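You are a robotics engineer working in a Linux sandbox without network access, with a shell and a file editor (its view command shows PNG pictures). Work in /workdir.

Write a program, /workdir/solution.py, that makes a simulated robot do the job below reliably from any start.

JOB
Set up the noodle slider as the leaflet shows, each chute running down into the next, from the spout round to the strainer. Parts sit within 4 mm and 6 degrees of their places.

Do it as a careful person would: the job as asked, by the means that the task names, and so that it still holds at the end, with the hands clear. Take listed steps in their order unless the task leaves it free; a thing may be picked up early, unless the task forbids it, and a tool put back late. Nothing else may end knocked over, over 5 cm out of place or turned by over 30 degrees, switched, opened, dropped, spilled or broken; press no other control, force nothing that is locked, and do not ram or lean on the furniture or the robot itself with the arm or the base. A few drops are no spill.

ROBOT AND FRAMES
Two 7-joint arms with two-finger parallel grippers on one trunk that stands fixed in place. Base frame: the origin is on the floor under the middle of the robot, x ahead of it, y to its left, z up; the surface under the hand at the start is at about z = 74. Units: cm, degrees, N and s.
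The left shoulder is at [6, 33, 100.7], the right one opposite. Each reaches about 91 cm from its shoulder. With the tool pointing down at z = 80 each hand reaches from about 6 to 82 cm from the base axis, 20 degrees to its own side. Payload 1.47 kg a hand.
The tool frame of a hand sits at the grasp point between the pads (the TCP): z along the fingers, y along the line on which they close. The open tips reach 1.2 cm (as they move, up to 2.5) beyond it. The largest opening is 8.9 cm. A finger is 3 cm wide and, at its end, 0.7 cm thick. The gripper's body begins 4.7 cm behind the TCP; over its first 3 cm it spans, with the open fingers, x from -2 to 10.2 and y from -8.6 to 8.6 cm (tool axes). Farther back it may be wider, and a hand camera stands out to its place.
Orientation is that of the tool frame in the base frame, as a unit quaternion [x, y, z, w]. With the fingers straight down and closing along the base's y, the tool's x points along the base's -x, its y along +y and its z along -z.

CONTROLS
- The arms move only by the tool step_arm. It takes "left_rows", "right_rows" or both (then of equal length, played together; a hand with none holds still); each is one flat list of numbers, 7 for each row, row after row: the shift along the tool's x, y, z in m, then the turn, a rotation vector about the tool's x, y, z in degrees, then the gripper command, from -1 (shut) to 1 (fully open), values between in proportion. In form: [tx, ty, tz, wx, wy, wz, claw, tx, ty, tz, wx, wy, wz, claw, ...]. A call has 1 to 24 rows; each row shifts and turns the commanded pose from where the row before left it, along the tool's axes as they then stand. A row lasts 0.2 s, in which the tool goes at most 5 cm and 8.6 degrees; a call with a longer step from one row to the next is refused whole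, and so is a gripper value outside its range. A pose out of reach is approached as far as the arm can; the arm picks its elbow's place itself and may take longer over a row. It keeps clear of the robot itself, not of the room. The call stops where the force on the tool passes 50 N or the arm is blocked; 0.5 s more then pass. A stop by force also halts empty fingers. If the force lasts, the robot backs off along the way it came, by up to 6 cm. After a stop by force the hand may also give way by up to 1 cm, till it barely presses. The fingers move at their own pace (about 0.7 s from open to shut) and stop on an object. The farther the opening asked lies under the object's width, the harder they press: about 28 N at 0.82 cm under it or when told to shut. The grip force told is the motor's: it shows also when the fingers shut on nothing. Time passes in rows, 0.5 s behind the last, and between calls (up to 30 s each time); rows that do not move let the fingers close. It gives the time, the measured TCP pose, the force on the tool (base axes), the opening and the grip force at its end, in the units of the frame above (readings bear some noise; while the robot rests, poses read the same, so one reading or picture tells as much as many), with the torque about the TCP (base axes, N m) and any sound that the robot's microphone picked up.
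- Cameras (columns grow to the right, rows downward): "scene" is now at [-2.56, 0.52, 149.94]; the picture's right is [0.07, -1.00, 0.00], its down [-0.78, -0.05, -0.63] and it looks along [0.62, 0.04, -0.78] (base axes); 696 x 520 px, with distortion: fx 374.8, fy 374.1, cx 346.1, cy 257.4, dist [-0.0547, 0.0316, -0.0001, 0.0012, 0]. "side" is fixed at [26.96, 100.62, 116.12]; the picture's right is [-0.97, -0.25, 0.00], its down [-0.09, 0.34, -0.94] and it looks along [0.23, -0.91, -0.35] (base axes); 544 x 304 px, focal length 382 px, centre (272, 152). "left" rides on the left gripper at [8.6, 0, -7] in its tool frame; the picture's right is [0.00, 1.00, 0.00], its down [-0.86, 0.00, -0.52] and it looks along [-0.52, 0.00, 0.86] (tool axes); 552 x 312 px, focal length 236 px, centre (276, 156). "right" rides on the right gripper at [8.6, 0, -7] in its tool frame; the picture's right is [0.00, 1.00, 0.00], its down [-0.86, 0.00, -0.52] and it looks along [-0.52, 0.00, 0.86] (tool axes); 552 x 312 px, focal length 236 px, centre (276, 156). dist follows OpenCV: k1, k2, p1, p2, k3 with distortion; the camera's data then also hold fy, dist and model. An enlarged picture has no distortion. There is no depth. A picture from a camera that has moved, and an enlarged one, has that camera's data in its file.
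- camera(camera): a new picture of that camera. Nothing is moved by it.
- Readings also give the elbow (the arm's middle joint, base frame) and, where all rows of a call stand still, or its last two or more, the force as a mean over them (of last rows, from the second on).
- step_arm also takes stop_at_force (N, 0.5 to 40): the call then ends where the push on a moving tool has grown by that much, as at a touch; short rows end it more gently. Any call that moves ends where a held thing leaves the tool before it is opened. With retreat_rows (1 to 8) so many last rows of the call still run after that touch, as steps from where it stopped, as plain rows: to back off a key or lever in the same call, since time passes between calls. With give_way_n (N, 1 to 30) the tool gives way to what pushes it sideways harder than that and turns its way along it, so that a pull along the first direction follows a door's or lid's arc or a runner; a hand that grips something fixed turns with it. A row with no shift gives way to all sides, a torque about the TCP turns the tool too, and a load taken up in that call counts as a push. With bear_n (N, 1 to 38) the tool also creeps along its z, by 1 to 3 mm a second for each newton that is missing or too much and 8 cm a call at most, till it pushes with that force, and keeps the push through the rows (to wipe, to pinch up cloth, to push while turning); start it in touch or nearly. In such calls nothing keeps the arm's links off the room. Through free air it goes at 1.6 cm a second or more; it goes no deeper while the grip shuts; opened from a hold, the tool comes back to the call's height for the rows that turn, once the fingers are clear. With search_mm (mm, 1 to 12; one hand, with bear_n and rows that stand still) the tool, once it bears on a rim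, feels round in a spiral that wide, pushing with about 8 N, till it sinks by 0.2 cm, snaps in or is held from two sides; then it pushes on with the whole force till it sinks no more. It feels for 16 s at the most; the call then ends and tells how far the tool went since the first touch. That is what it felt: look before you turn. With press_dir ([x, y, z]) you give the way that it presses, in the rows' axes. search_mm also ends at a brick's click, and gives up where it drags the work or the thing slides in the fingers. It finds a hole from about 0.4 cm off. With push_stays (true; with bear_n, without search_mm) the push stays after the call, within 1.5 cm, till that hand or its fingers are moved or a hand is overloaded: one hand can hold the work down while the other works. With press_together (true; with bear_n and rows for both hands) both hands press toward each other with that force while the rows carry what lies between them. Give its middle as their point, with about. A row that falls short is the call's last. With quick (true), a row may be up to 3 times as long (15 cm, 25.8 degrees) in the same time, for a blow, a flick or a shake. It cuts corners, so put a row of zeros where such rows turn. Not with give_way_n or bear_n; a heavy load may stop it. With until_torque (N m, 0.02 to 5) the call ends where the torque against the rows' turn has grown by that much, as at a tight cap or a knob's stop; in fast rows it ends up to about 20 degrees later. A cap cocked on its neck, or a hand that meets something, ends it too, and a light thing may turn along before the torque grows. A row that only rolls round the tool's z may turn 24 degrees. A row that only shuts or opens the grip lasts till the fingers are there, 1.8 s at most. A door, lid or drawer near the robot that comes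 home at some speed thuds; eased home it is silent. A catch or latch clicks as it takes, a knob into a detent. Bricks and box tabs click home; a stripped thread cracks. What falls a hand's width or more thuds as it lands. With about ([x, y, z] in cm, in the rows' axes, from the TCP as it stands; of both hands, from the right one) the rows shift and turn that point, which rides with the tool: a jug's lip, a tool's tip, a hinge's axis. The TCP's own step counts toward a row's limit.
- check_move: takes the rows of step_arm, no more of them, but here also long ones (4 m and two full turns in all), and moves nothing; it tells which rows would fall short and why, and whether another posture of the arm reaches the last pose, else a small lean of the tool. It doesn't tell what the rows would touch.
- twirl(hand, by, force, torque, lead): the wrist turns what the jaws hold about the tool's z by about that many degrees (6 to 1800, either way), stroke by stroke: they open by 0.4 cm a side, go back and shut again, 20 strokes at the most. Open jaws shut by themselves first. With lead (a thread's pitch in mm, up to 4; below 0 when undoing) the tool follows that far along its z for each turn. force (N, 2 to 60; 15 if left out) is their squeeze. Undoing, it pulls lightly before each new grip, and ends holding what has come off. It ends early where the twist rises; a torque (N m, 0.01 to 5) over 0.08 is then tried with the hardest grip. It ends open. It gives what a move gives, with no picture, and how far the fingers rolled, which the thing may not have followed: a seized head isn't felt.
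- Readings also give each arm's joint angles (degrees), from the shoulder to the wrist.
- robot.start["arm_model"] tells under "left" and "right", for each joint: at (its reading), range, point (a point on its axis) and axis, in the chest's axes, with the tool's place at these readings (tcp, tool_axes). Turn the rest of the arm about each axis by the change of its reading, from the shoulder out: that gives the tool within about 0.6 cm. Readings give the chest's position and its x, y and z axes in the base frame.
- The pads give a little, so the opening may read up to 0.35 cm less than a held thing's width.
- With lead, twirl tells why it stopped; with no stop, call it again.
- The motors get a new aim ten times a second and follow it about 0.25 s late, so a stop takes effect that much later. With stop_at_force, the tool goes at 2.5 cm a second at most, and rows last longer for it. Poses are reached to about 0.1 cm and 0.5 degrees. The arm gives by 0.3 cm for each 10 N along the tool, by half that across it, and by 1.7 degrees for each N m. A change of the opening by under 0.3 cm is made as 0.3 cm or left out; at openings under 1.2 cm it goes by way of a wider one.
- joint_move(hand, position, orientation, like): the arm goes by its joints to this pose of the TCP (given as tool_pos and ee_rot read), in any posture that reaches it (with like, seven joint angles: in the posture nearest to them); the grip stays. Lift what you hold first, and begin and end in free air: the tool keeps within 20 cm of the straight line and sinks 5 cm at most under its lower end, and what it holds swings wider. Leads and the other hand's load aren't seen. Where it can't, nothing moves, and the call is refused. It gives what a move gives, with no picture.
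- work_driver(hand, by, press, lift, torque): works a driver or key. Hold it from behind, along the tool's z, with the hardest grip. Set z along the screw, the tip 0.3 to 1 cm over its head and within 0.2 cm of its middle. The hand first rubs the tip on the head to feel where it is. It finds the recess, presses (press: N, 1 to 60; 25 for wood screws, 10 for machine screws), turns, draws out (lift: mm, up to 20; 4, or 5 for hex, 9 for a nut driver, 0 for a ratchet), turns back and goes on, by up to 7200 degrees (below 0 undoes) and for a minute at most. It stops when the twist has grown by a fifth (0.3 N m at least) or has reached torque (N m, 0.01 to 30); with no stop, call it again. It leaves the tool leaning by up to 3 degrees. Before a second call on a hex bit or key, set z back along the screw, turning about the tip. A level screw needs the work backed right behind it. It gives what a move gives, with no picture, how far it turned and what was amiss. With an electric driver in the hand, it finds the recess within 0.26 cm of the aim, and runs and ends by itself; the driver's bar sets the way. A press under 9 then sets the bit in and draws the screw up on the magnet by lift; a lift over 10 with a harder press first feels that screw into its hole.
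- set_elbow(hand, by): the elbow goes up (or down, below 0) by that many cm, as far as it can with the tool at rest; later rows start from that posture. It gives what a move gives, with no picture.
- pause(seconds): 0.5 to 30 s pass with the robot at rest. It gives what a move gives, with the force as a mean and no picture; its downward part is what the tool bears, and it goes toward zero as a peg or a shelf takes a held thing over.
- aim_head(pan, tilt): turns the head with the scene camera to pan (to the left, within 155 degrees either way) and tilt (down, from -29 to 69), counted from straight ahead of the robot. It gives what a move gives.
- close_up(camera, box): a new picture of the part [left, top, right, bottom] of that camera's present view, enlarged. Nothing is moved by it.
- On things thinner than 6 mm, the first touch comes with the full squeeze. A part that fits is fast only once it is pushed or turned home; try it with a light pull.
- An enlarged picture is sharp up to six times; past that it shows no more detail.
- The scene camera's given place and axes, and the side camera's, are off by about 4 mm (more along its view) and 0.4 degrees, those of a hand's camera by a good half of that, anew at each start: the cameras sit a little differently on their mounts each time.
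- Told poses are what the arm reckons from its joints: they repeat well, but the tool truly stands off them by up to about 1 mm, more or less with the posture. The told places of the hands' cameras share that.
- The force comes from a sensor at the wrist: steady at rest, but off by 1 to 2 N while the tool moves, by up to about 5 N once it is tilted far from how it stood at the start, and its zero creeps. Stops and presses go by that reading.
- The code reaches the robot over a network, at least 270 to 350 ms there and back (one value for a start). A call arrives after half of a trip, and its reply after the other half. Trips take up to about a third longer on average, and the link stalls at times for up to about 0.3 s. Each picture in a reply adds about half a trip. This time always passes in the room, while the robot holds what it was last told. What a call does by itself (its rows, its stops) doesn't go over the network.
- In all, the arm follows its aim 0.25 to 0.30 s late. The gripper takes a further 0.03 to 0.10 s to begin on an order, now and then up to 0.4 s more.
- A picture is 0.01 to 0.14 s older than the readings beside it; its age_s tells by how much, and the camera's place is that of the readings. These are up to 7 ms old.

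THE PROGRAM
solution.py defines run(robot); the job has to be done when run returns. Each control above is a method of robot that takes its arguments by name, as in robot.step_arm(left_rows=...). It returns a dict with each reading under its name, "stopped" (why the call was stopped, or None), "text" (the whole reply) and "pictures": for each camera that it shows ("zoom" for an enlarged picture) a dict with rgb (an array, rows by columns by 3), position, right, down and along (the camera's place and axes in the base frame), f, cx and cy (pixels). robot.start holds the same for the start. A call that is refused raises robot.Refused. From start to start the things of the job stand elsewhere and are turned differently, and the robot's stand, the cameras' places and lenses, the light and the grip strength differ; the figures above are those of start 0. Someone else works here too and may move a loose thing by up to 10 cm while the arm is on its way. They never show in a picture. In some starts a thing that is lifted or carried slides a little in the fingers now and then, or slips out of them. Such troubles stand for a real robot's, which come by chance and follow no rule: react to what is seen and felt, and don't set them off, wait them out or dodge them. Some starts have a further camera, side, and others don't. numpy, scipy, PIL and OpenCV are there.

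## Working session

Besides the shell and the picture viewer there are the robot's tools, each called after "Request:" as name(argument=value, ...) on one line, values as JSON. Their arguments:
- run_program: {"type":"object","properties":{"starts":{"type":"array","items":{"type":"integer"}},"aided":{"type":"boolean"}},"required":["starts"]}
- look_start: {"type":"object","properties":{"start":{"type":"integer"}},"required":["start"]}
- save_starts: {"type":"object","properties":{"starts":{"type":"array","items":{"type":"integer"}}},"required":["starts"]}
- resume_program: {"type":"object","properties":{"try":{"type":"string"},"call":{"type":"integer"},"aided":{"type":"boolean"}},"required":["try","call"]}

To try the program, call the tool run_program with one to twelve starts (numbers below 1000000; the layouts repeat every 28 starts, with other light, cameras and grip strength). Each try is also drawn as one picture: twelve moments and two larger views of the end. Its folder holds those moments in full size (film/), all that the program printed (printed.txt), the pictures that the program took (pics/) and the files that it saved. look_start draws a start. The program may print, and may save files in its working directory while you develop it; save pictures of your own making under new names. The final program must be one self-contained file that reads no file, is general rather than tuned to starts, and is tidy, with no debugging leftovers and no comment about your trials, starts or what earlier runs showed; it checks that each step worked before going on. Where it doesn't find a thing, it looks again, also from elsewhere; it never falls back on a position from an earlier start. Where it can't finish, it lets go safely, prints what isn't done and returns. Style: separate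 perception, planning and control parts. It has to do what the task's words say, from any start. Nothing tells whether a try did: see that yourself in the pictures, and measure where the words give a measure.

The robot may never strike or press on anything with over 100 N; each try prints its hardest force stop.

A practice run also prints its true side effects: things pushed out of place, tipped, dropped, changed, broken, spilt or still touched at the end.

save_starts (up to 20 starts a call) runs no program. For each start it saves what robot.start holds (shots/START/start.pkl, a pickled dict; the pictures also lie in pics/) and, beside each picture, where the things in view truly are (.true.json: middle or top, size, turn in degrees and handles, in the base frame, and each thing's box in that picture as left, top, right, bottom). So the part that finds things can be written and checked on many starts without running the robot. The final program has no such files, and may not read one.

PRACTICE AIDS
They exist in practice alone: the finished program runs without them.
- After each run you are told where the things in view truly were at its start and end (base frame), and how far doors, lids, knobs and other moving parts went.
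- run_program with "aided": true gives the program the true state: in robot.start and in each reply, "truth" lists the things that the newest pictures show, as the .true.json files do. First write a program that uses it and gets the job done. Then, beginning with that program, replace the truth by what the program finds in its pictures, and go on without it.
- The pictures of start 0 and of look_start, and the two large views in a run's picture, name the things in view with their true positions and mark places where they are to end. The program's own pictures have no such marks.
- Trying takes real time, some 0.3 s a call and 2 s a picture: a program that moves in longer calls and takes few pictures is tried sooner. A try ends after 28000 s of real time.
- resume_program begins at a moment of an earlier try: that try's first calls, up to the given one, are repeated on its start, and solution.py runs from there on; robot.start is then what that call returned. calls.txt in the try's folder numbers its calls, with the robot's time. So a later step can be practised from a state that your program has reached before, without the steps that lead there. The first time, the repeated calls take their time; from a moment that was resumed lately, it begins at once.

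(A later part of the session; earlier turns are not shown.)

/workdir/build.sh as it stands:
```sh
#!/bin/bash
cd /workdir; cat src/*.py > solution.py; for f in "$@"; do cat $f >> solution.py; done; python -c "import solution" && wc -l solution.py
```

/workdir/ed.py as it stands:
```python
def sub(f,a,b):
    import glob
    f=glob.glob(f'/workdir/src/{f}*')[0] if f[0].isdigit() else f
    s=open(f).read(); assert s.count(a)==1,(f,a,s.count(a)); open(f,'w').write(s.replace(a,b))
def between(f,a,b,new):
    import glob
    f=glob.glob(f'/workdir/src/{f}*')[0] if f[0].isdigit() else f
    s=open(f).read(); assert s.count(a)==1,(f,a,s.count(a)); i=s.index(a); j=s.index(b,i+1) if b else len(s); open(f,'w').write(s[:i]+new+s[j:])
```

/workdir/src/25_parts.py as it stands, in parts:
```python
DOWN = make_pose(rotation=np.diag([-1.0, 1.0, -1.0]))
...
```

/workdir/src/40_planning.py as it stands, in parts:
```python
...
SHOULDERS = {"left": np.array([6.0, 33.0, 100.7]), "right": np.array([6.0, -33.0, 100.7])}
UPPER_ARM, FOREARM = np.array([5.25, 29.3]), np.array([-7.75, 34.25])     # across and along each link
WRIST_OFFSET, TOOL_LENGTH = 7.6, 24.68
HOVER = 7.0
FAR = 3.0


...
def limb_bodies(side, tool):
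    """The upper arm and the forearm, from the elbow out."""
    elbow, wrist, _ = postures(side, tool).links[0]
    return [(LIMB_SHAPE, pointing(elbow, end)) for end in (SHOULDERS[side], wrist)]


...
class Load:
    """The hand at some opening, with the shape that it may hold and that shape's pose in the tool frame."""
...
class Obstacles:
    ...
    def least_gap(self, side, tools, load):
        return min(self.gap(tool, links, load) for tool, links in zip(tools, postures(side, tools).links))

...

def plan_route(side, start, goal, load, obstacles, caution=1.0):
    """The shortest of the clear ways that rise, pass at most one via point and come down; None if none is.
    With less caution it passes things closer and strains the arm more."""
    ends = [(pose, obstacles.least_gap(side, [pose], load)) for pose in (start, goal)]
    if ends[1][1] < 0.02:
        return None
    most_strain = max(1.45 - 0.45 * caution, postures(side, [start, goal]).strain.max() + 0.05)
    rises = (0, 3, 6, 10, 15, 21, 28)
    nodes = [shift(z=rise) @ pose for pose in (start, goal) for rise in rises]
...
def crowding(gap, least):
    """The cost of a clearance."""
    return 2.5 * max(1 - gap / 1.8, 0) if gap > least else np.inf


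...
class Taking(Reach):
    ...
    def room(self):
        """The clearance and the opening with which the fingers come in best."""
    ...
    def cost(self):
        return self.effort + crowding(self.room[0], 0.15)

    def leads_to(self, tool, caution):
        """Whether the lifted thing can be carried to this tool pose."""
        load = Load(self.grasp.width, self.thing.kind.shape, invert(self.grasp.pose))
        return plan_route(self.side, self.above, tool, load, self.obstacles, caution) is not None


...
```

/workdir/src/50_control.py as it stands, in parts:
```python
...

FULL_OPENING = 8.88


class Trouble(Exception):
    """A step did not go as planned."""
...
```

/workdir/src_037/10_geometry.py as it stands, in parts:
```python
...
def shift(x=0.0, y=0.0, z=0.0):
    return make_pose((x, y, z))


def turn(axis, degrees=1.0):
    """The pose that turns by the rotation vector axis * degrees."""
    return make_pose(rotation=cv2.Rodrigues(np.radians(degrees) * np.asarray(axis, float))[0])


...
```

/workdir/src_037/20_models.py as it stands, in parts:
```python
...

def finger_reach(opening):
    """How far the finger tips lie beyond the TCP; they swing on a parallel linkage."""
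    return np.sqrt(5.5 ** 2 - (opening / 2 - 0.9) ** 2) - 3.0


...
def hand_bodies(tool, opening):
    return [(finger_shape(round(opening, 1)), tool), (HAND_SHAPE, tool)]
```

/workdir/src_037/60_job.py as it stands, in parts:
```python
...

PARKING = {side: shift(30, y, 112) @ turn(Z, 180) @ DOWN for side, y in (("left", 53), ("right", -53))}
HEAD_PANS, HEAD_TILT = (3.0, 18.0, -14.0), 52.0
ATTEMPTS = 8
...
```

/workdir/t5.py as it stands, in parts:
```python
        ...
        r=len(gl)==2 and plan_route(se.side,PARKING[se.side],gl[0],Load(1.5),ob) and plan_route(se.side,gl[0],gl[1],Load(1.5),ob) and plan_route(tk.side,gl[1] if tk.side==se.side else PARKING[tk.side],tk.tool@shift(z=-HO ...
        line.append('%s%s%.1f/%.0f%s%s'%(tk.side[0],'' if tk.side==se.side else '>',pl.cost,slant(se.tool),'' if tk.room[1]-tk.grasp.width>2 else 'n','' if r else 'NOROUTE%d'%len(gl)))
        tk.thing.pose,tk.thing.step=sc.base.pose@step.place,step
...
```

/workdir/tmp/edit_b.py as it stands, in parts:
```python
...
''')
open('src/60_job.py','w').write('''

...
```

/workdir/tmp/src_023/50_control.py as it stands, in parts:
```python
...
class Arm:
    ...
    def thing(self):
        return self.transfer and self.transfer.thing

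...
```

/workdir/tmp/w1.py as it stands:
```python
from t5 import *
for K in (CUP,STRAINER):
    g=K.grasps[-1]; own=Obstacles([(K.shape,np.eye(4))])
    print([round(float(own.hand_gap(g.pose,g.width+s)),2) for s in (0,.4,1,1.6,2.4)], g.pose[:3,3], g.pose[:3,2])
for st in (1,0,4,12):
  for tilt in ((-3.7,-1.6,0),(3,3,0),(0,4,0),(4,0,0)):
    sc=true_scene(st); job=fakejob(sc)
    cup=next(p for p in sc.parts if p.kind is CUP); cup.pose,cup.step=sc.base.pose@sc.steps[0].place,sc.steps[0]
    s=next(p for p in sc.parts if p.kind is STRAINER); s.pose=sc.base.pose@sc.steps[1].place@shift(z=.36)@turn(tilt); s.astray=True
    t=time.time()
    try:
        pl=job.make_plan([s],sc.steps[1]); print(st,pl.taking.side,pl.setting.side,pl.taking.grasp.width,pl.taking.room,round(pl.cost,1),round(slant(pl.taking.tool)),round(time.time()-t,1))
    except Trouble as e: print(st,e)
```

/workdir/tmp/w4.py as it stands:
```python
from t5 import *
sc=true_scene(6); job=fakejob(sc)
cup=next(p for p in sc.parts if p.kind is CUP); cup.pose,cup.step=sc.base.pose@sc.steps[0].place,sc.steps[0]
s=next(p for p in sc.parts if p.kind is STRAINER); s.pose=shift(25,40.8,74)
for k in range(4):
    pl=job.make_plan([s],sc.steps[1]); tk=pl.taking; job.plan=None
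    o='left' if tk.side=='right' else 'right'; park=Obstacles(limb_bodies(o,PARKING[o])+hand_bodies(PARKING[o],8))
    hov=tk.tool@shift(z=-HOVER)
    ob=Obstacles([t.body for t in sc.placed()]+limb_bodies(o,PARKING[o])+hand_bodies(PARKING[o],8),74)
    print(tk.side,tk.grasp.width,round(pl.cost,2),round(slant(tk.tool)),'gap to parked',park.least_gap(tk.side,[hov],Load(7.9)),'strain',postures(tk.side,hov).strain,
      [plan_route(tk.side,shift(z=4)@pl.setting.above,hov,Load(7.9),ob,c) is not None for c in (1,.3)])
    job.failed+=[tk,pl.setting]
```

```bash
cd /workdir && cat > tmp/edit_h.py <<'EOF'
from ed import *
sub('60','''PARKING = {side: shift(30, y, 112) @ turn(Z, 180) @ DOWN for side, y in (("left", 53), ("right", -53))}
''','')
sub('40','''UPPER_ARM, FOREARM =''','''PARKING = {side: shift(30, y, 112) @ turn(Z, 180) @ DOWN for side, y in (("left", 53), ("right", -53))}
UPPER_ARM, FOREARM =''')
sub('40','''def plan_route(side, start''','''@cache
def parked_partner(side):
    """The other arm, parked, as an obstacle."""
    other = next(other for other in SHOULDERS if other != side)
    return Obstacles(limb_bodies(other, PARKING[other]) + hand_bodies(PARKING[other], FULL_OPENING))


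def plan_route(side, start''')
sub('40','''        return self.effort + crowding(self.room[0], 0.15)
''','''        ends = [self.tool @ shift(z=-HOVER), self.above]
        if not self.thing.held_by and parked_partner(self.side).least_gap(self.side, ends, Load(FULL_OPENING)) < 1:
            return np.inf
        return self.effort + crowding(self.room[0], 0.15) + 2 * (self.room[0] < 0.4)
''')
sub('50','''FULL_OPENING = 8.88


''','''
''')
sub('20','''def finger_reach(opening):''','''FULL_OPENING = 8.88


def finger_reach(opening):''')
EOF
./py tmp/edit_h.py; sed -i "s/'' if tk.room\[1\]-tk.grasp.width>2 else 'n'/('' if tk.room[1]-tk.grasp.width>2 else 'n')+'w'*(tk.grasp.width==.85)/" t5.py; ./py tmp/w4.py; ./py tmp/w1.py | sed -n 3,6p; (python t5.py 0 1 2 3 4 5 6 > tmp/a.txt &  python t5.py 7 8 9 10 11 12 13 > tmp/b.txt; wait); cat tmp/a.txt tmp/b.txt
```

```text
right 5.5 3.82 24 gap to parked 3.0 strain [0.15] [True, True]
right 5.5 3.89 24 gap to parked 1.5521274476024978 strain [0.26] [True, True]
left 5.5 4.24 12 gap to parked 3.0 strain [0.47] [True, True]
left 5.5 4.32 12 gap to parked 3.0 strain [0.47] [True, True]
1 right right 0.85 (np.float64(0.9737010397713928), 3.25) 5.3 16 10.5
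1 right right 0.85 (np.float64(1.3216711255060685), 3.25) 4.7 11 7.7
1 right right 0.85 (np.float64(1.4730961467925947), 3.25) 4.4 10 7.5
1 right right 0.85 (np.float64(1.0629147692822252), 3.25) 5.1 15 8.0
0 l0.0/0 l2.3/0 l2.1/0 l1.1/0 l0.0/0 l0.0/0 l2.2/24 l0.8/0 r0.3/0 r0.3/0 r0.3/0 l0.0/0 l3.2/0 t18
1 l0.0/0 r2.3/0 l1.9/0 l2.3/12 l0.0/0 r0.1/0 l2.2/24 r2.6/12 l0.8/12 r0.3/0 r0.2/0 l0.0/0 l3.8/0 t22
2 l0.5/12 l2.5/0 l1.9/0 l1.2/0 l0.0/0 l0.0/0 l2.3/24 r1.6/0n r0.9/0 r0.0/0 r0.6/0 l0.0/0 l3.5/0 t21
3 r0.5/12 r2.3/0 l2.0/0 r1.2/0 l0.0/0 l0.0/0 l2.2/24 l0.0/0 r0.5/0 r1.2/0n r0.2/0 l0.0/0 l3.3/0 t22
4 l0.0/0 l2.5/0 l2.1/0 l1.2/0 l0.0/0 l0.0/0 l1.9/12 l0.2/0 r0.2/0 r1.8/0n r0.3/0 l0.0/0 r3.0/0 t16
5 l0.0/0 l2.3/0 r2.0/0 l1.2/0 l0.0/0 l0.0/0 l2.3/24 r0.4/0 r1.2/0n r1.6/0n r0.5/0 l0.0/0 l3.7/0 t19
6 r0.0/0 r2.9/12 r2.4/12 l1.4/0 l0.0/0 l0.0/0 l2.1/12 r0.4/0 r0.2/0 r1.3/0n l0.8/12 l0.0/0 l3.3/0 t20
7 l0.1/0 l2.3/0 r1.9/0 l1.1/0 l0.0/0 l0.0/0 l2.1/12 l0.8/12 r0.2/0 r0.3/0 r0.9/0 l0.0/0 r4.2/24 t18
8 l0.1/0 l2.3/0 l1.9/0 r1.1/0 l0.0/0 l0.0/0 l1.9/12 r0.0/0 r0.2/0 l0.0/0 r0.4/0 l0.0/0 r5.2/12n t18
9 l0.1/0 l2.5/0 l1.9/0 l2.8/12 l0.0/0 l0.5/12 l2.4/24 r0.3/0 r0.2/0 r0.7/12 r0.3/0 l0.0/0 l3.1/0 t17
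10 l0.0/0 r2.3/0 l2.6/0 r1.2/0 l0.0/0 l0.0/0 l2.2/24 l2.0/12n r1.6/0 r1.9/0n r0.3/0 l0.0/0 r3.0/0 t23
11 l0.1/0 l3.0/12 l2.0/0 l1.1/0 l0.5/12 l1.3/24 l2.7/24 r1.1/0 r0.2/0 r0.3/0 r0.2/0 l0.5/0 l3.0/0 t14
12 l0.0/0 l2.3/0 r1.9/0 l1.4/0 l0.1/0 r0.5/12 l2.6/24 r0.6/0 r0.6/0 r0.1/0 r0.4/0 l0.0/0 l3.0/0 t19
13 l0.0/0 l2.3/0 l2.0/0 r1.2/0 l0.1/0 r1.1/24 l2.6/24 r0.6/0 r0.5/0 r0.5/0 r0.3/0 l0.2/0 l3.6/0 t19
```

```bash
cd /workdir && cat > tmp/edit_i.py <<'EOF'
from ed import *
between('40','''    @property
    def cost(self):
        ends = [self.tool''','''    def leads_to(''','''    @cached_property
    def cost(self):
        gap, ends = self.room[0], [self.tool @ shift(z=-HOVER), self.above]
        if gap and not self.thing.held_by and parked_partner(self.side).least_gap(self.side, ends, Load(FULL_OPENING)) < 1:
            return np.inf
        return self.effort + crowding(gap, 0.15) + 2 * (gap < 0.4)

''')
EOF
./py tmp/edit_i.py; sed -n '/^class Taking/,/^class Setting/p' src/40_planning.py; ./py tmp/w1.py | sed -n 3,6p; ls *.py; cat t6.py t7.py 2>/dev/null | head -80
```

```text
class Taking(Reach):
    @cached_property
    def room(self):
        """The clearance and the opening with which the fingers come in best."""
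        own, best = Obstacles([(self.thing.kind.shape, self.tool @ invert(self.grasp.pose))]), (0.0, None)
        for spare in (2.4, 1.6, 1.0):
            if best[0] < spare / 2:
                gap = min(self.clearance(spare), 0.75 * spare)
                if gap > best[0] + 0.1 and own.hand_gap(self.tool, self.grasp.width + spare) > 0.15:
                    best = gap, self.grasp.width + spare
        return best

    @cached_property
    def cost(self):
        gap, ends = self.room[0], [self.tool @ shift(z=-HOVER), self.above]
        if gap and not self.thing.held_by and parked_partner(self.side).least_gap(self.side, ends, Load(FULL_OPENING)) < 1:
            return np.inf
        return self.effort + crowding(gap, 0.15) + 2 * (gap < 0.4)

    def leads_to(self, tool, caution):
        """Whether the lifted thing can be carried to this tool pose."""
        load = Load(self.grasp.width, self.thing.kind.shape, invert(self.grasp.pose))
        return plan_route(self.side, self.above, tool, load, self.obstacles, caution) is not None


class Setting(Reach):
1 right right 0.85 (np.float64(0.9737010397713928), 3.25) 5.3 16 3.7
1 right right 0.85 (np.float64(1.3216711255060685), 3.25) 4.7 11 2.1
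1 right right 0.85 (np.float64(1.4730961467925947), 3.25) 4.4 10 2.3
1 right right 0.85 (np.float64(1.0629147692822252), 3.25) 5.1 15 2.7
dbg_a.py
debug_tail.py
dev.py
dev_fit.py
dev_models.py
e1.py
e2.py
e3.py
e4.py
ed.py
errs.py
exp1.py
exp2.py
exp3.py
lib0.py
lib1.py
montage.py
npk.py
pokes.py
rect.py
sh.py
shapefit.py
show.py
slips.py
solution.py
t1.py
t10.py
t2.py
t3.py
t4.py
t5.py
t6.py
t7.py
t8.py
t9.py
tr.py
from dev import *
ims=[]
for d in ('009_start0','009_start2'):
    V=run_views(d); v=V[1]
    region=lambda p: 23<p[0]<97 and abs(p[1])<75
    s,p=search([v],LEAFLET,74,region,[]); print(s,apply(p,LEAFLET.shape.centre),heading(p[:,0]))
    ims.append(overlay(v,[(LEAFLET.shape,p)]))
    g=cv2.cvtColor(v.rgb,cv2.COLOR_RGB2GRAY); bh=cv2.morphologyEx(g,cv2.MORPH_BLACKHAT,np.ones((5,5)))/(g+20)
    busy=cv2.blur((bh>0.15).astype(np.float32),(13,13))
    white=cv2.blur(v.chance([WHITE],1.0).astype(np.float32),(5,5))
    ims.append(cv2.cvtColor((255*np.minimum(busy/.15,1)*np.minimum(white/.4,1)).astype(np.uint8),cv2.COLOR_GRAY2BGR))
cv2.imwrite('tmp/m1.png',montage(ims,2))
from shapefit import *
V=run_views('017_start0'); F=run_fits('017_start0')
def chute(back,front,level,slope,inner,outer,w0,w1,ws,bs,fs,half,height,deep,wtop,sx):
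    arc=[(np.cos(a),-np.sin(a)) for a in np.linspace(0,np.pi,21)]
    def p(x,sh,r,c,s):
        x=x+sh*r*s
        return (x,r*c,level-slope*x+deep*r*s)
    trough=[[p(x,sh,r,c,s) for x,sh,r in ((back,bs,inner),(front,fs,inner),(front,fs,outer),(back,bs,outer))] for c,s in arc]
    w=[[np.array(p(x,sh,inner,c,s))+(0,0,wtop*(1+s)) for c,s in arc] for x,sh in ((back+w0,bs),(back+w1,ws))]
    return Shape([loft(trough,[PALE,GREEN,GREEN,GREEN]),loft(w,GREEN),moved(socket(half,height,GREEN),shift(sx))])
items=[]
def last(n): return max([r for r in F if n in r['views'] and r['stage']!='update'],key=lambda r:r['support'])
sp=np.array([.3,.3,.06,.2,.2,.5])
for g,ns in enumerate([(70,71,72,73),(82,83,84,85),(94,95,96,97),(106,107,108,109)]):
    T=last(ns[0])['pose']
    for n in ns:
        vs,S,o=unpack(last(n),V); items.append((V[n],T,o,sp,g))
side=[]
for n in (138,139,144,145):
    vs,S,o=unpack(last(n),V)
    o=o+[(S,last(n)['pose'])]
    k=max([k for k in range(len(o)) if o[k][0] is CHUTE.shape],key=lambda k:o[k][1][2,3])
    side.append((V[n],o[k][1],o[:k]+o[k+1:],np.array([.2,.2,.1,.5,.5,.5]),4))
P=dict(back=-7.7,front=7.7,level=3.85,slope=.125,inner=1.8,outer=2.1,w0=0.01,w1=.3,ws=-.08,bs=-.05,fs=0,half=1.19,height=1.85,deep=1.0,wtop=0,sx=0)
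Q=shapefit(chute,P,['front','level','slope','inner','outer','w0','w1','ws','bs','fs','deep','wtop','sx','half'],side+[items[k] for k in (0,2,12,14,1,3,13,15,4,5,6,7,8,9,10,11)],iters=8)
```

```bash
cd /workdir && cat t9.py t10.py | head -120; cat tmp/p1.py | head -60
```

```text
from dev import *
import sys, collections
R=collections.defaultdict(list)
for s in sys.argv[1:]:
    d=f'021_start{s}'; V=run_views(d)
    for r in run_fits(d):
        if r['stage']=='calibrate' or ('credit' not in r and r['stage']!='measure_seat'): continue
        if r['stage']=='update' and r['credit']<.5: continue
        vs,S,o=unpack(r,V); f=fit_pose(vs,S,r['guess'],r['spread'],o,r['axes'])
        R[r['stage'],r['shape']].append((round(f.firmness,2),round(f.quality,2),s,r['views'][0]))
for k in sorted(R): print(k,len(R[k]),'median %.2f'%np.median([x[0] for x in R[k]]),*['%.2f/%.2f(%s:%d)'%x for x in sorted(R[k])[:4]])
from dev import *
for st in range(14):
    T=truth(st); b=[t for t in T if t['name']=='slider base'][0]
    print(st,[(t['name'],t['foot_top_z'][0]) for t in T if t['foot_top_z'][0]>75.5], len(T))
for d in sorted(glob.glob('runs/021_start*')):
    tr=[e for e in load(d+'/log.pkl') if e[0]=='truth']
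    last={}
    for e in tr:
        for t in (e[2] if isinstance(e[2],list) else e[2]['things']): last[t['name']]=t
    print(d); 
    for n in ('noodle strainer','dipping cup'): print('  ',{k:v for k,v in last[n].items() if k not in('box','name')})
import pickle, numpy as np
from solution import *
np.set_printoptions(precision=3, suppress=True, linewidth=200)
log = pickle.load(open("runs/024_start4/log.pkl","rb"))
for e in log:
    if e[0]=="view" and e[1] in (261,262,263,264,265,266,267,268,269,270,271,272):
        tool = e[5] @ invert(CAMERA_MOUNT @ e[7])
        print(e[1], e[2], tool[:3,3], Rotation.from_matrix(tool[:3,:3]).as_quat(), tool[:3,2], postures(e[2], tool).joints, postures(e[2], tool).links[0].round(0).tolist())
```

```bash
cd /workdir && grep -l "none_" tmp/*.py *.py; cat tmp/nr.py | head -70
```

```text
tmp/ho.py
tmp/why.py
tmp/why2.py
from t5 import *
for f in sorted(glob.glob('tmp/nr_*.pkl')):
    side,s,g,op,k,h,pts,tb=load(f); ob=Obstacles([],tb); ob.points=pts; L=Load(op,SH[k].shape if k else None,h); t0=time.time()
    r=plan_route(side,s,g,L,ob) or plan_route(side,s,g,L,ob,0.3)
    print(f,side,k,s[:3,3],g[:3,3],'slant %.0f %.0f'%(slant(s),slant(g)),'gaps %.1f %.1f'%(ob.least_gap(side,[s],L),ob.least_gap(side,[g],L)),r and len(r),'t%.1f'%(time.time()-t0))
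    if not r:
        for e in (s,g): 
            T=[shift(z=z)@e for z in (0,3,6,10,15,21,28)]; print('   rise gaps',np.round([ob.least_gap(side,[t],L) for t in T],1),'strain',postures(side,T).strain.round(1),postures(side,e).joints[0].round())
        T=poses_between(side,s,g,np.linspace(0,1,9)); print('   way gaps',np.round([ob.least_gap(side,[t],L) for t in T],1),'strain',postures(side,T).strain.round(1))
```

```bash
cd /workdir && cat tmp/ho.py
```

```text
from t5 import *
from scipy.spatial import ConvexHull
def stable(kind):
    S=kind.shape; H=ConvexHull(S.corners); com=S.samples[0].mean(0) if kind in (CHUTE,SPOUT) else S.centre*(1,1,0.9 if kind in (CUP,STRAINER) else 1)
    out=[]
    groups={}
    for eq,simp in zip(H.equations,H.simplices): groups.setdefault(tuple(np.round(eq,2)),[]).append((eq,simp))
    for g in groups.values():
        eq=g[0][0]; n=eq[:3]; p=com-(n@com+eq[3])*n
        for _,simp in g:
            a,b,c=S.corners[simp]; w=np.linalg.lstsq(np.array([b-a,c-a]).T,p-a,rcond=None)[0]
            if w.min()>-0.02 and w.sum()<1.02:
                R=Rotation.align_vectors([-Z],[n])[0].as_matrix(); T=make_pose(rotation=R)@shift(*-S.centre); out.append(shift(z=-S.bottom(T))@T); break
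    return out
_pr=plan_route; _n=[0]
def plan_route(*a):
    r=_pr(*a) or _pr(*a,0.3)
    if r is None:
        _n[0]+=1; side,s,g,L,ob=a; pickle.dump((side,s,g,L.opening,next((k for k in SH if SH[k].shape is L.shape),None),L.pose,ob.points,ob.table),open(f'tmp/nr_{os.getpid()}_{_n[0]}.pkl','wb'))
    return r
if __name__=='__main__':
  seed=int(sys.argv[1]); rng=np.random.default_rng(seed)
  for idx in map(int,sys.argv[3:]):
    line=[]
    for rep in range(int(sys.argv[2])):
        st=int(rng.integers(14)); sc=true_scene(st); job=fakejob(sc)
        for s in sc.steps[:idx]:
            p=next(x for x in sc.parts if x.kind is s.kind and x.step is None); p.pose,p.step=sc.base.pose@s.place,s
        step=sc.steps[idx]; p=next(x for x in sc.parts if x.kind is step.kind and x.step is None)
        A=stable(p.kind); A=[a for a in A if a[2,2]<0.95]; ob=job.obstacles(but=p); o=p.centre; g=(sc.base.pose@step.place)[:3,3]
        for _ in range(300):
            a=A[rng.integers(len(A))]; c=o+rng.uniform()*(g-o)+rng.normal(size=3)*4
            onb=np.all(np.abs(apply(invert(sc.base.pose),c)[:2])<(14,9.5))
            T=shift(c[0],c[1],74+2.02*onb)@turn(Z,rng.uniform(0,360))@a
            pts=ob.points[ob.points[:,2]>T[2,3]*0+74+2.1*onb]; 
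            from scipy.spatial import cKDTree
            if cKDTree(pts).query(apply(T,p.kind.shape.cloud))[0].min()>0.4 and sc.on_table(c,3): break
        p.pose,p.astray=T,True; t0=time.time()
        try: pl=job.make_plan([p],step)
        except Trouble: line.append('NONE(%d,%s,z%.1f,%s)'%(st,apply(invert(sc.base.pose),p.centre)[:2].round().astype(int).tolist(),T[2,2],'b'*int(onb))); pickle.dump((st,idx,T),open(f'tmp/none_{seed}_{idx}_{rep}.pkl','wb')); continue
        tk,se=pl.taking,pl.setting; t1=time.time()-t0; tag=''
        ob=job.obstacles()
        if not plan_route(tk.side,PARKING[tk.side],tk.tool@shift(z=-HOVER),Load(tk.room[1]),ob): tag+='R1'
        if tk.side!=se.side:
            h=job.planner(p,step).handover(tk.side,tk.grasp)
            if h is None: line.append('OUT'+tag+'/t%.0f'%t1); continue
            ob=job.obstacles(but=p); A_=h.pose@tk.grasp.pose; B_=h.pose@h.grasp.pose
            if not plan_route(tk.side,tk.above,A_,Load(tk.grasp.width,p.kind.shape,invert(tk.grasp.pose)),ob): tag+='R2'
            B=[t.body for t in sc.placed(p)]
            if not plan_route(se.side,PARKING[se.side],B_@shift(z=-HOVER),Load(h.grasp.width+2.4),Obstacles(B+limb_bodies(tk.side,A_)+hand_bodies(A_,tk.grasp.width)+[(p.kind.shape,h.pose)],74)): tag+='R3'
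            if not plan_route(tk.side,A_@shift(z=-HOVER),PARKING[tk.side],Load(tk.grasp.width+1.6),Obstacles(B+limb_bodies(se.side,B_)+hand_bodies(B_,h.grasp.width)+[(p.kind.shape,h.pose)],74)): tag+='R4'
            if not plan_route(se.side,B_,h.setting.above,Load(h.grasp.width,p.kind.shape,invert(h.grasp.pose)),ob): tag+='R5'
            line.append('%s%.0f+%.0f/s%.0f,%.0f,%.0f/h%.0f/t%.0f%s'%(tk.side[0],tk.cost,h.cost,slant(tk.tool),slant(A_),slant(B_),apply(h.pose,p.kind.shape.centre)[2]-74,t1,tag+'y%.0f'%apply(h.pose,p.kind.shape.centre)[1]))
        else: line.append('D%s%.0f/s%.0f%s'%(tk.side[0],pl.cost,slant(tk.tool),tag))
    print(step.name[:14],*line,flush=True)
```

```bash
cd /workdir && (timeout 560 ./py tmp/ho.py 11 10 0 1 2 > tmp/a.txt 2>&1 & timeout 560 ./py tmp/ho.py 12 6 3 6 7 10 11 12 > tmp/b.txt 2>&1; wait); cat tmp/a.txt tmp/b.txt
```

```text
dipping cup Dl5/s37 Dr9/s37 l2+7/s10,51,51/h10/t5y24 l2+6/s10,45,45/h10/t10y16 Dr5/s37 l2+6/s10,45,45/h10/t8y32 Dl5/s37 Dl6/s37 r2+4/s22,33,73/h10/t5y32 l0+13/s0,90,90/h15/t3y32
strainer Dl7/s33 Dl7/s33 l1+7/s9,44,44/h10/t8R5y24 r2+8/s13,45,45/h10/t9y-16 Dl7/s33 Dl7/s33 Dl10/s44 Dr9/s44 r0+16/s0,90,90/h15/t7R5y24 r2+7/s25,45,45/h10/t7R5y32
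pump l1+6/s0,45,45/h10/t3y32 l1+9/s0,45,45/h10/t2y-16 l0+7/s0,45,45/h10/t2y32 l2+9/s15,72,32/h15/t5y32 l0+7/s0,45,45/h10/t2y32 Dr10/s54 l1+6/s15,37,38/h10/t3y-8 l0+6/s0,45,45/h10/t3y8 r0+7/s0,45,45/h10/t3y24 l0+16/s0,90,90/h15/t4y24
shortest pilla OUT/t38 r2+6/s2,45,45/h10/t12y32 l4+6/s2,45,45/h10/t30y32 OUT/t31 r5+7/s60,40,80/h10/t4y32 r2+6/s2,45,45/h10/t13y32
short pillar r5+3/s15,43,43/h10/t8y16 OUT/t17 l2+3/s0,45,45/h10/t5y32 l1+3/s15,45,45/h10/t11y16 r2+5/s0,45,45/h10/t10y-24 l4+3/s7,45,45/h10/t14y0
chute on the s Dl2/s11 Dl1/s11 Dr2/s11 l1+4/s2,37,38/h10/t2y32 l1+3/s7,41,41/h10/t2y32 Dr5/s42
chute on the t r0+5/s16,2,42/h10/t2y-32 l2+10/s15,79,79/h15/t2y-32 r2+4/s14,45,45/h10/t6y32 r1+4/s2,38,38/h10/t2y-24 NONE(8,[2, 3],z0.2,b) OUT/t2
riser pipe l2+4/s0,49,49/h15/t15y-32 l2+4/s0,45,45/h15/t9y16 l2+3/s0,45,45/h15/t3y32 r5+6/s60,80,40/h21/t2y-32 l2+4/s0,45,45/h15/t10y24 l2+4/s0,45,45/h15/t10y32
spout l2+5/s17,45,45/h10/t4y32 r2+5/s17,45,45/h10/t9y-32 NONE(4,[-23, -10],z0.0,) r4+7/s4,50,50/h10/t6y32 r4+7/s4,30,70/h10/t10y32 l2+5/s17,25,65/h10/t11y-32
```

```bash
cd /workdir; ls -t tmp/nr_*.pkl | head -5; mkdir -p tmp/oldnr && ls -t tmp/nr_*.pkl | tail -n +4 | xargs -I{} mv {} tmp/oldnr/ ; ./py tmp/nr.py; cat tmp/why.py
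```

```text
tmp/nr_11216_3.pkl
tmp/nr_11216_2.pkl
tmp/nr_11216_1.pkl
tmp/nr_6303_9.pkl
tmp/nr_6303_8.pkl
tmp/nr_11216_1.pkl right strainer [37.74 22.12 85.02] [43.24  5.74 83.26] slant 44 14 gaps 3.0 0.0 None t0.0
   rise gaps [3. 3. 3. 3. 3. 3. 3.] strain [0.7 0.6 0.5 0.4 0.3 0.  0. ] [ 62.  27.   0. 111. -84.  22.  18.]
   rise gaps [0.  2.7 3.  3.  3.  3.  3. ] strain [0.  0.  0.  0.  0.  0.  0.5] [ 50.  28.   0. 102. -13.  59.  43.]
   way gaps [3.  3.  1.5 0.7 0.6 0.6 0.9 0.3 0. ] strain [0.7 0.6 0.6 0.4 0.2 0.  0.  0.  0. ]
tmp/nr_11216_2.pkl left strainer [39.51 26.58 89.  ] [43.95  3.1  83.45] slant 90 0 gaps 3.0 0.0 None t0.0
   rise gaps [3. 3. 3. 3. 3. 3. 3.] strain [0.7 0.7 0.7 0.7 0.7 0.9 1.2] [-36.  10.   0. 159.  85.  91. 101.]
   rise gaps [0.  2.7 3.  3.  3.  3.  3. ] strain [0. 0. 0. 0. 0. 0. 0.] [ 38.  13.   0. 124.  -0.  43. -97.]
   way gaps [3.  3.  3.  2.3 1.4 0.7 1.  0.5 0. ] strain [0.7 0.9 1.  1.  0.9 0.8 0.8 0.3 0. ]
tmp/nr_11216_3.pkl left strainer [42.05 33.82 86.11] [38.95 -6.9  83.45] slant 45 0 gaps 3.0 0.0 None t0.0
   rise gaps [3. 3. 3. 3. 3. 3. 3.] strain [0. 0. 0. 0. 0. 0. 0.] [-19.  14.   0. 122.  28.  82.  27.]
   rise gaps [0.  2.7 3.  3.  3.  3.  3. ] strain [0. 0. 0. 0. 0. 0. 0.] [ 50.  19.   0. 116.  -0.  45. -85.]
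   way gaps [3.  2.1 0.8 0.  1.7 1.1 0.  0.  0. ] strain [0. 0. 0. 0. 0. 0. 0. 0. 0.]
from t5 import *
def setup(st,idx,T):
    sc=true_scene(st); job=fakejob(sc)
    for s in sc.steps[:idx]:
        p=next(x for x in sc.parts if x.kind is s.kind and x.step is None); p.pose,p.step=sc.base.pose@s.place,s
    step=sc.steps[idx]; p=next(x for x in sc.parts if x.kind is step.kind and x.step is None); p.pose,p.astray=T,True
    return sc,job,step,p
def top(sc,p,text):
    im=np.zeros((330,330,3),np.uint8); c=p.centre
    for t in sc.placed():
        P=apply(t.pose,t.kind.shape.cloud); P=P[np.argsort(P[:,2])]
        for q in P[np.abs(P-c)[:,:2].max(1)<15]:
            h=min(255,int(60+(q[2]-74)*22)); cv2.circle(im,(int(165-(q[1]-c[1])*11),int(165-(q[0]-c[0])*11)),2,(0,h,255) if t is p else (h,h,h),-1)
    cv2.putText(im,text,(3,14),0,.45,(0,255,255),1); return im
if __name__=='__main__':
  ims=[]
  for f in sorted(glob.glob('tmp/none_*.pkl')):
    sc,job,step,p=setup(*load(f)); pl=job.planner(p,step)
    tk=pl.reaches(Taking,p.pose,p.kind.pinches+p.kind.grasps); ok=[t for t in tk if t.cost<np.inf]
    print(f,p.name,p.centre,len(tk),len(ok),sorted(round(t.cost,1) for t in ok)[:5]); ims.append(top(sc,p,f[9:]+' %d'%len(ok)))
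  cv2.imwrite('tmp/m1.png',montage(ims,4))
```

```bash
cd /workdir && grep -n "\.lift\b" src/*.py t5.py tmp/ho.py dbg_a.py; cat > tmp/edit_j.py <<'EOF'
from ed import *
import re
sub('25','''    @property
    def lift(self):
        """How high it is carried off its place, and over its seat."""
        return self.entry + 2.5

''','')
sub('40','''HOVER = 7.0
FAR = 3.0
''','''HOVER = 7.0       # how far before a grasp the hand stops to look
LIFT = 3.8        # how high a part is raised off its place, and carried over its seat
FAR = 3.0         # clearances beyond this count the same
''')
for f in ('src/40_planning.py','src/60_job.py'):
    s=open(f).read(); s=re.sub(r'(self\.thing\.|thing\.|part\.)?kind\.lift','LIFT',s); open(f,'w').write(s)
EOF
./py tmp/edit_j.py; grep -n "LIFT" src/*.py; rm tmp/nr_*.pkl; (timeout 560 ./py tmp/ho.py 11 10 1 > tmp/a.txt 2>&1 & python t5.py 0 1 2 3 6 9 11 13 > tmp/b.txt 2>&1; wait); cat tmp/a.txt tmp/b.txt
```

```text
src/40_planning.py:213:                for grasp, tool, effort in zip(grasps, tools, effort_of(side, tools, thing.kind.lift)) if effort < np.inf]
src/40_planning.py:217:        return shift(z=self.thing.kind.lift) @ self.tool
src/60_job.py:245:        self.travel(arm, shift(z=kind.lift) @ goal @ invert(arm.hold))
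src/60_job.py:276:        arm.move(shift(z=part.kind.lift) @ arm.pose, pace=0.8)
src/60_job.py:306:        arm.slide(thing.kind.lift * Z, pace=0.8)
src/40_planning.py:10:LIFT = 3.8        # how high a part is raised off its place, and carried over its seat
src/40_planning.py:214:                for grasp, tool, effort in zip(grasps, tools, effort_of(side, tools, LIFT)) if effort < np.inf]
src/40_planning.py:218:        return shift(z=LIFT) @ self.tool
src/60_job.py:245:        self.travel(arm, shift(z=LIFT) @ goal @ invert(arm.hold))
src/60_job.py:276:        arm.move(shift(z=LIFT) @ arm.pose, pace=0.8)
src/60_job.py:306:        arm.slide(LIFT * Z, pace=0.8)
strainer l3+7/s25,65,25/h10/t9y32 l2+6/s25,45,45/h10/t7y32 r3+7/s29,37,37/h10/t7y32 r2+7/s9,44,44/h10/t8y32 Dl10/s44 r1+7/s9,44,44/h10/t7y32 Dr9/s44 l2+6/s13,45,45/h10/t8y8 l1+8/s9,64,24/h15/t7y32 r1+7/s9,44,44/h10/t7y32
0 l0.0/0 l2.3/0 l2.1/0 l1.1/0 l0.0/0 l0.0/0 l2.2/24 l0.8/0 r0.3/0 r0.3/0 r0.3/0 l0.0/0 l3.2/0 t13
1 l0.0/0 r2.3/0 l1.9/0 l2.3/12 l0.0/0 r0.1/0 l2.2/24 r2.6/12 l0.8/12 r0.3/0 r0.2/0 l0.0/0 l3.8/0 t15
2 l0.5/12 l2.4/0 l1.9/0 l1.2/0 l0.0/0 l0.0/0 l2.3/24 r1.6/0n r0.9/0 r0.0/0 r0.6/0 l0.0/0 l3.5/0 t13
3 r0.5/12 r2.3/0 l2.0/0 r1.2/0 l0.0/0 l0.0/0 l2.2/24 l0.0/0 r0.5/0 r1.2/0n r0.2/0 l0.0/0 l3.3/0 t14
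6 r0.0/0 r2.9/12 r2.4/12 l1.4/0 l0.0/0 l0.0/0 l2.1/12 r0.4/0 r0.2/0 r1.3/0n l0.8/12 l0.0/0 l3.3/0 t14
9 l0.1/0 l2.5/0 l1.9/0 l2.8/12 l0.0/0 l0.5/12 l2.4/24 r0.3/0 r0.2/0 r0.7/12 r0.3/0 l0.0/0 l3.1/0 t11
11 l0.1/0 l3.0/12 l2.0/0 l1.1/0 l0.5/12 l1.3/24 l2.7/24 r1.1/0 r0.2/0 r0.3/0 r0.2/0 l0.5/0 l3.0/0 t10
13 l0.0/0 l2.3/0 l2.0/0 r1.2/0 l0.1/0 r1.1/24 l2.6/24 r0.6/0 r0.5/0 r0.5/0 r0.3/0 l0.2/0 l3.6/0 t12
```

```bash
cd /workdir && ./build.sh && cat > tmp/lint.py <<'EOF'
import ast,re,collections
s=open('/workdir/solution.py').read(); t=ast.parse(s)
names=collections.Counter(re.findall(r'[A-Za-z_]\w*',s))
defs=set()
for n in ast.walk(t):
    if isinstance(n,(ast.FunctionDef,ast.ClassDef)): defs.add(n.name)
    elif isinstance(n,ast.Name) and isinstance(n.ctx,ast.Store): defs.add(n.id)
    elif isinstance(n,ast.Attribute) and isinstance(n.ctx,ast.Store): defs.add(n.attr)
    elif isinstance(n,ast.alias): defs.add(n.asname or n.name)
print('once:',[d for d in defs if names[d]<2 and not d.startswith('__')])
for f in ast.walk(t):
    if isinstance(f,ast.FunctionDef):
        st={n.id for n in ast.walk(f) if isinstance(n,ast.Name) and isinstance(n.ctx,ast.Store)}|{a.arg for a in f.args.args}
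        ld={n.id for n in ast.walk(f) if isinstance(n,ast.Name) and isinstance(n.ctx,ast.Load)}
        u=st-ld-{'_','self'}
        if u: print(f.name,u)
L=s.split('\n')
print('triple blanks',[i for i in range(len(L)-3) if not(L[i] or L[i+1] or L[i+2])])
print('single blank before top-level',[i+1 for i in range(2,len(L)) if re.match(r'(def|class|@|# ---)',L[i]) and not L[i-1].startswith('@') and (L[i-1] or L[i-2])])
print('long',collections.Counter(len(l)//10*10 for l in L if len(l)>120), len(L))
EOF
./py tmp/lint.py; python -m pyflakes solution.py 2>&1 | head
```

```text
2237 solution.py
once: ['run']
triple blanks [341, 805]
single blank before top-level []
long Counter({120: 48, 130: 18, 140: 2}) 2238
python3.13: No module named pyflakes
```

```bash
cd /workdir && awk 'length>126 {print FILENAME":"FNR": "$0}' src/*.py
```

```text
src/20_models.py:87:     return Shape([lathe([(foot, 0), (foot, waist), (rim, height), *eased, (foot - wall, waist), (foot - wall, 0.33)], colour)])
src/25_parts.py:25:     poses = [(turn(Z, yaw) @ turn(Y, lean) @ DOWN @ shift(z=depth - finger_reach(width) - 1.55 * abs(np.sin(np.radians(lean)))), lean)
src/25_parts.py:62:     """Grasps square to the pegs are best: fingers that slip onto a peg twist the rod, and what it stands in, till they are."""
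src/25_parts.py:65:               grasps_at((0, 0, length - PEG_LENGTH - hold), 2 * radius, hold, np.arange(skew, 360, 90), 90, cost=cost + extra)]
src/25_parts.py:68:                for pinch in pinches_in(frames_round(z, 7.5), 2 * radius, radius - 0.42, abs(z / length - 0.35) * 4 + 4 * (z > length - 3.9))]
src/25_parts.py:72:     return Kind(rod_shape(length, radius, colour, nodes), 4, (0,), (0, 30, 60), grasps, pinches, marks, nudge=8, twists=(0, 4, -4))
src/25_parts.py:76:     """It is held across its rim or, where there is no room for that, by its wall; girth is its width a little over the waist."""
src/25_parts.py:79:     grasps += [Grasp(turn(Z, yaw) @ wall @ turn(Z, flip), 0.85, 2.4, ("wall", flip)) for yaw in range(0, 360, 15) for flip in (0, 180)]
src/25_parts.py:81:     pinches = pinches_in(from_below + frames_round(1.3, 15), girth, 0.9) + pinches_in(frames_round(height / 2, 15, 90), height, -0.8, 3)
src/25_parts.py:88:     return Kind(pump_shape(), 4, range(0, 90, 15), (0,), grasps_at((0, 0, PUMP_HEIGHT - 0.8), 4.4, 0.6, range(0, 360, 90), 90),
src/25_parts.py:100:                pinches_in([rims[k] @ shift(2.7 * end, 0, -0.8) @ turn(Y, 90 * end) for k, end in ((0, -1), (-1, 1))], 4.2, 2.5, 1.0))
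src/25_parts.py:107:     grasps = grasps_at((0, 0, 1.7), 2.22, 0.9, (0, 180)) + grasps_at((0, 0, 2.2), 2.22, 0.5, (0, 180), leans=(24, -24, 36, -36))
src/30_perception.py:243:     return max((refine_pose(views, shape, guess, spread, others, axes, blur, tries) for blur, tries in ((0.25, 32), (0.07, 96))),
src/30_perception.py:345:     centres = np.vstack([s.view.on_level(s.pixels(count, random), table + 1 + random.exponential(4, (count, 1))) for s in silhouettes])
src/35_eyes.py:54:         if all(distance_between(pose, guess) > 1.5 or angle_between(kind.nearest(pose, guess), guess) > 25 for guess in guesses):
src/35_eyes.py:84:         return np.concatenate([unknowns] + [w @ np.r_[apply(f, centre) - apply(base, centre), rotation_vector(f @ invert(base))]
src/38_scene.py:105:                 fit = best_fit(views, shape, [self.place_of(step) @ sag for sag in step.sags], (0.3, 0.3, 0.2, 1, 1, 1), others)
src/38_scene.py:112:         """Searches for the thing upright: in the seat that it had, in the holder, where it was, and then all over the table."""
src/38_scene.py:119:                 fit = best_fit(views, kind.shape, [guess] if kind in RODS else kind.alike(guess), (slack, slack, 0.1, 0.1, 0.1, 7), others)
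src/38_scene.py:132:         return [apply(pose, part.kind.shape.centre) for score, pose in sorted(matches, key=lambda match: -match[0]) if score > 0.3]
src/38_scene.py:160:             return offset[2] < 0.35 and np.linalg.norm(offset[:2]) < 0.55 and tilt_of(invert(place) @ pose) < 3.2 and twist < 5
src/40_planning.py:26:     (upper, fore), (kink1, kink2) = np.hypot(*np.transpose([UPPER_ARM, FOREARM])), np.arctan2(*np.transpose([UPPER_ARM, FOREARM]))
src/40_planning.py:154:             needed = min(2.2, 3 * caution, *(gap - 0.15 + 0.12 * caution * max(distance_between(tools[k], end) - 2, 0) for end, gap in ends))
src/40_planning.py:174:     return shift(*SHOULDERS[side][:2], 113) @ turn(Z, heading(out)) @ shift(np.clip(np.linalg.norm(out), 31, 53)) @ turn(Z, 180) @ DOWN
src/40_planning.py:197:     return np.where((strain < 1) & (slant < steepest), 2 * strain ** 2 + slant / 48 + (np.maximum(slant - 40, 0) / 30) ** 2, np.inf)
src/40_planning.py:221:         return self.side == other.side and distance_between(self.tool, other.tool) < 1 and angle_between(self.tool, other.tool) < 10
src/40_planning.py:226:         if any(self.obstacles.box_gap(self.tool, Load(self.grasp.width + rest).boxes) < 0.05 for rest in np.arange(0, spare, 0.4)):
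src/40_planning.py:307:         return next((plan for plan in itertools.islice(self.in_one_hand(), 8) if plan.taking.leads_to(plan.setting.above, 1.0)), None)
src/40_planning.py:356:         costs, poses = np.repeat(costs, len(attitudes)), (np.array(points)[:, None] @ np.reshape(attitudes, (-1, 4, 4))).reshape(-1, 4, 4)
src/40_planning.py:405:     for room, spot in sorted(zip(rooms, spots), key=lambda item: np.linalg.norm(item[1] - thing.centre) - 5 * min(item[0], 8)):
src/40_planning.py:450:             angle_between(tool, other) + 3 * distance_between(tool @ CAMERA_MOUNT, other @ CAMERA_MOUNT) for other in chosen)))
src/50_control.py:91:                 thing.pose, thing.lost, thing.astray = shift(z=TABLE - thing.kind.shape.bottom(thing.pose)) @ thing.pose, True, True
src/60_job.py:34:             bodies += [*limb_bodies(other.side, other.pose), (HAND_SHAPE, other.pose), *other.bodies[:1 if other.thing is but else 2]]
src/60_job.py:210:         elif self.measure(arm, thing, [thing.pose], (0.2, 0.2, 0.1, 0.3, 0.3, 2) if thing.stands else (0.2, 0.2, 0.2, 1.5, 1.5, 3)):
```

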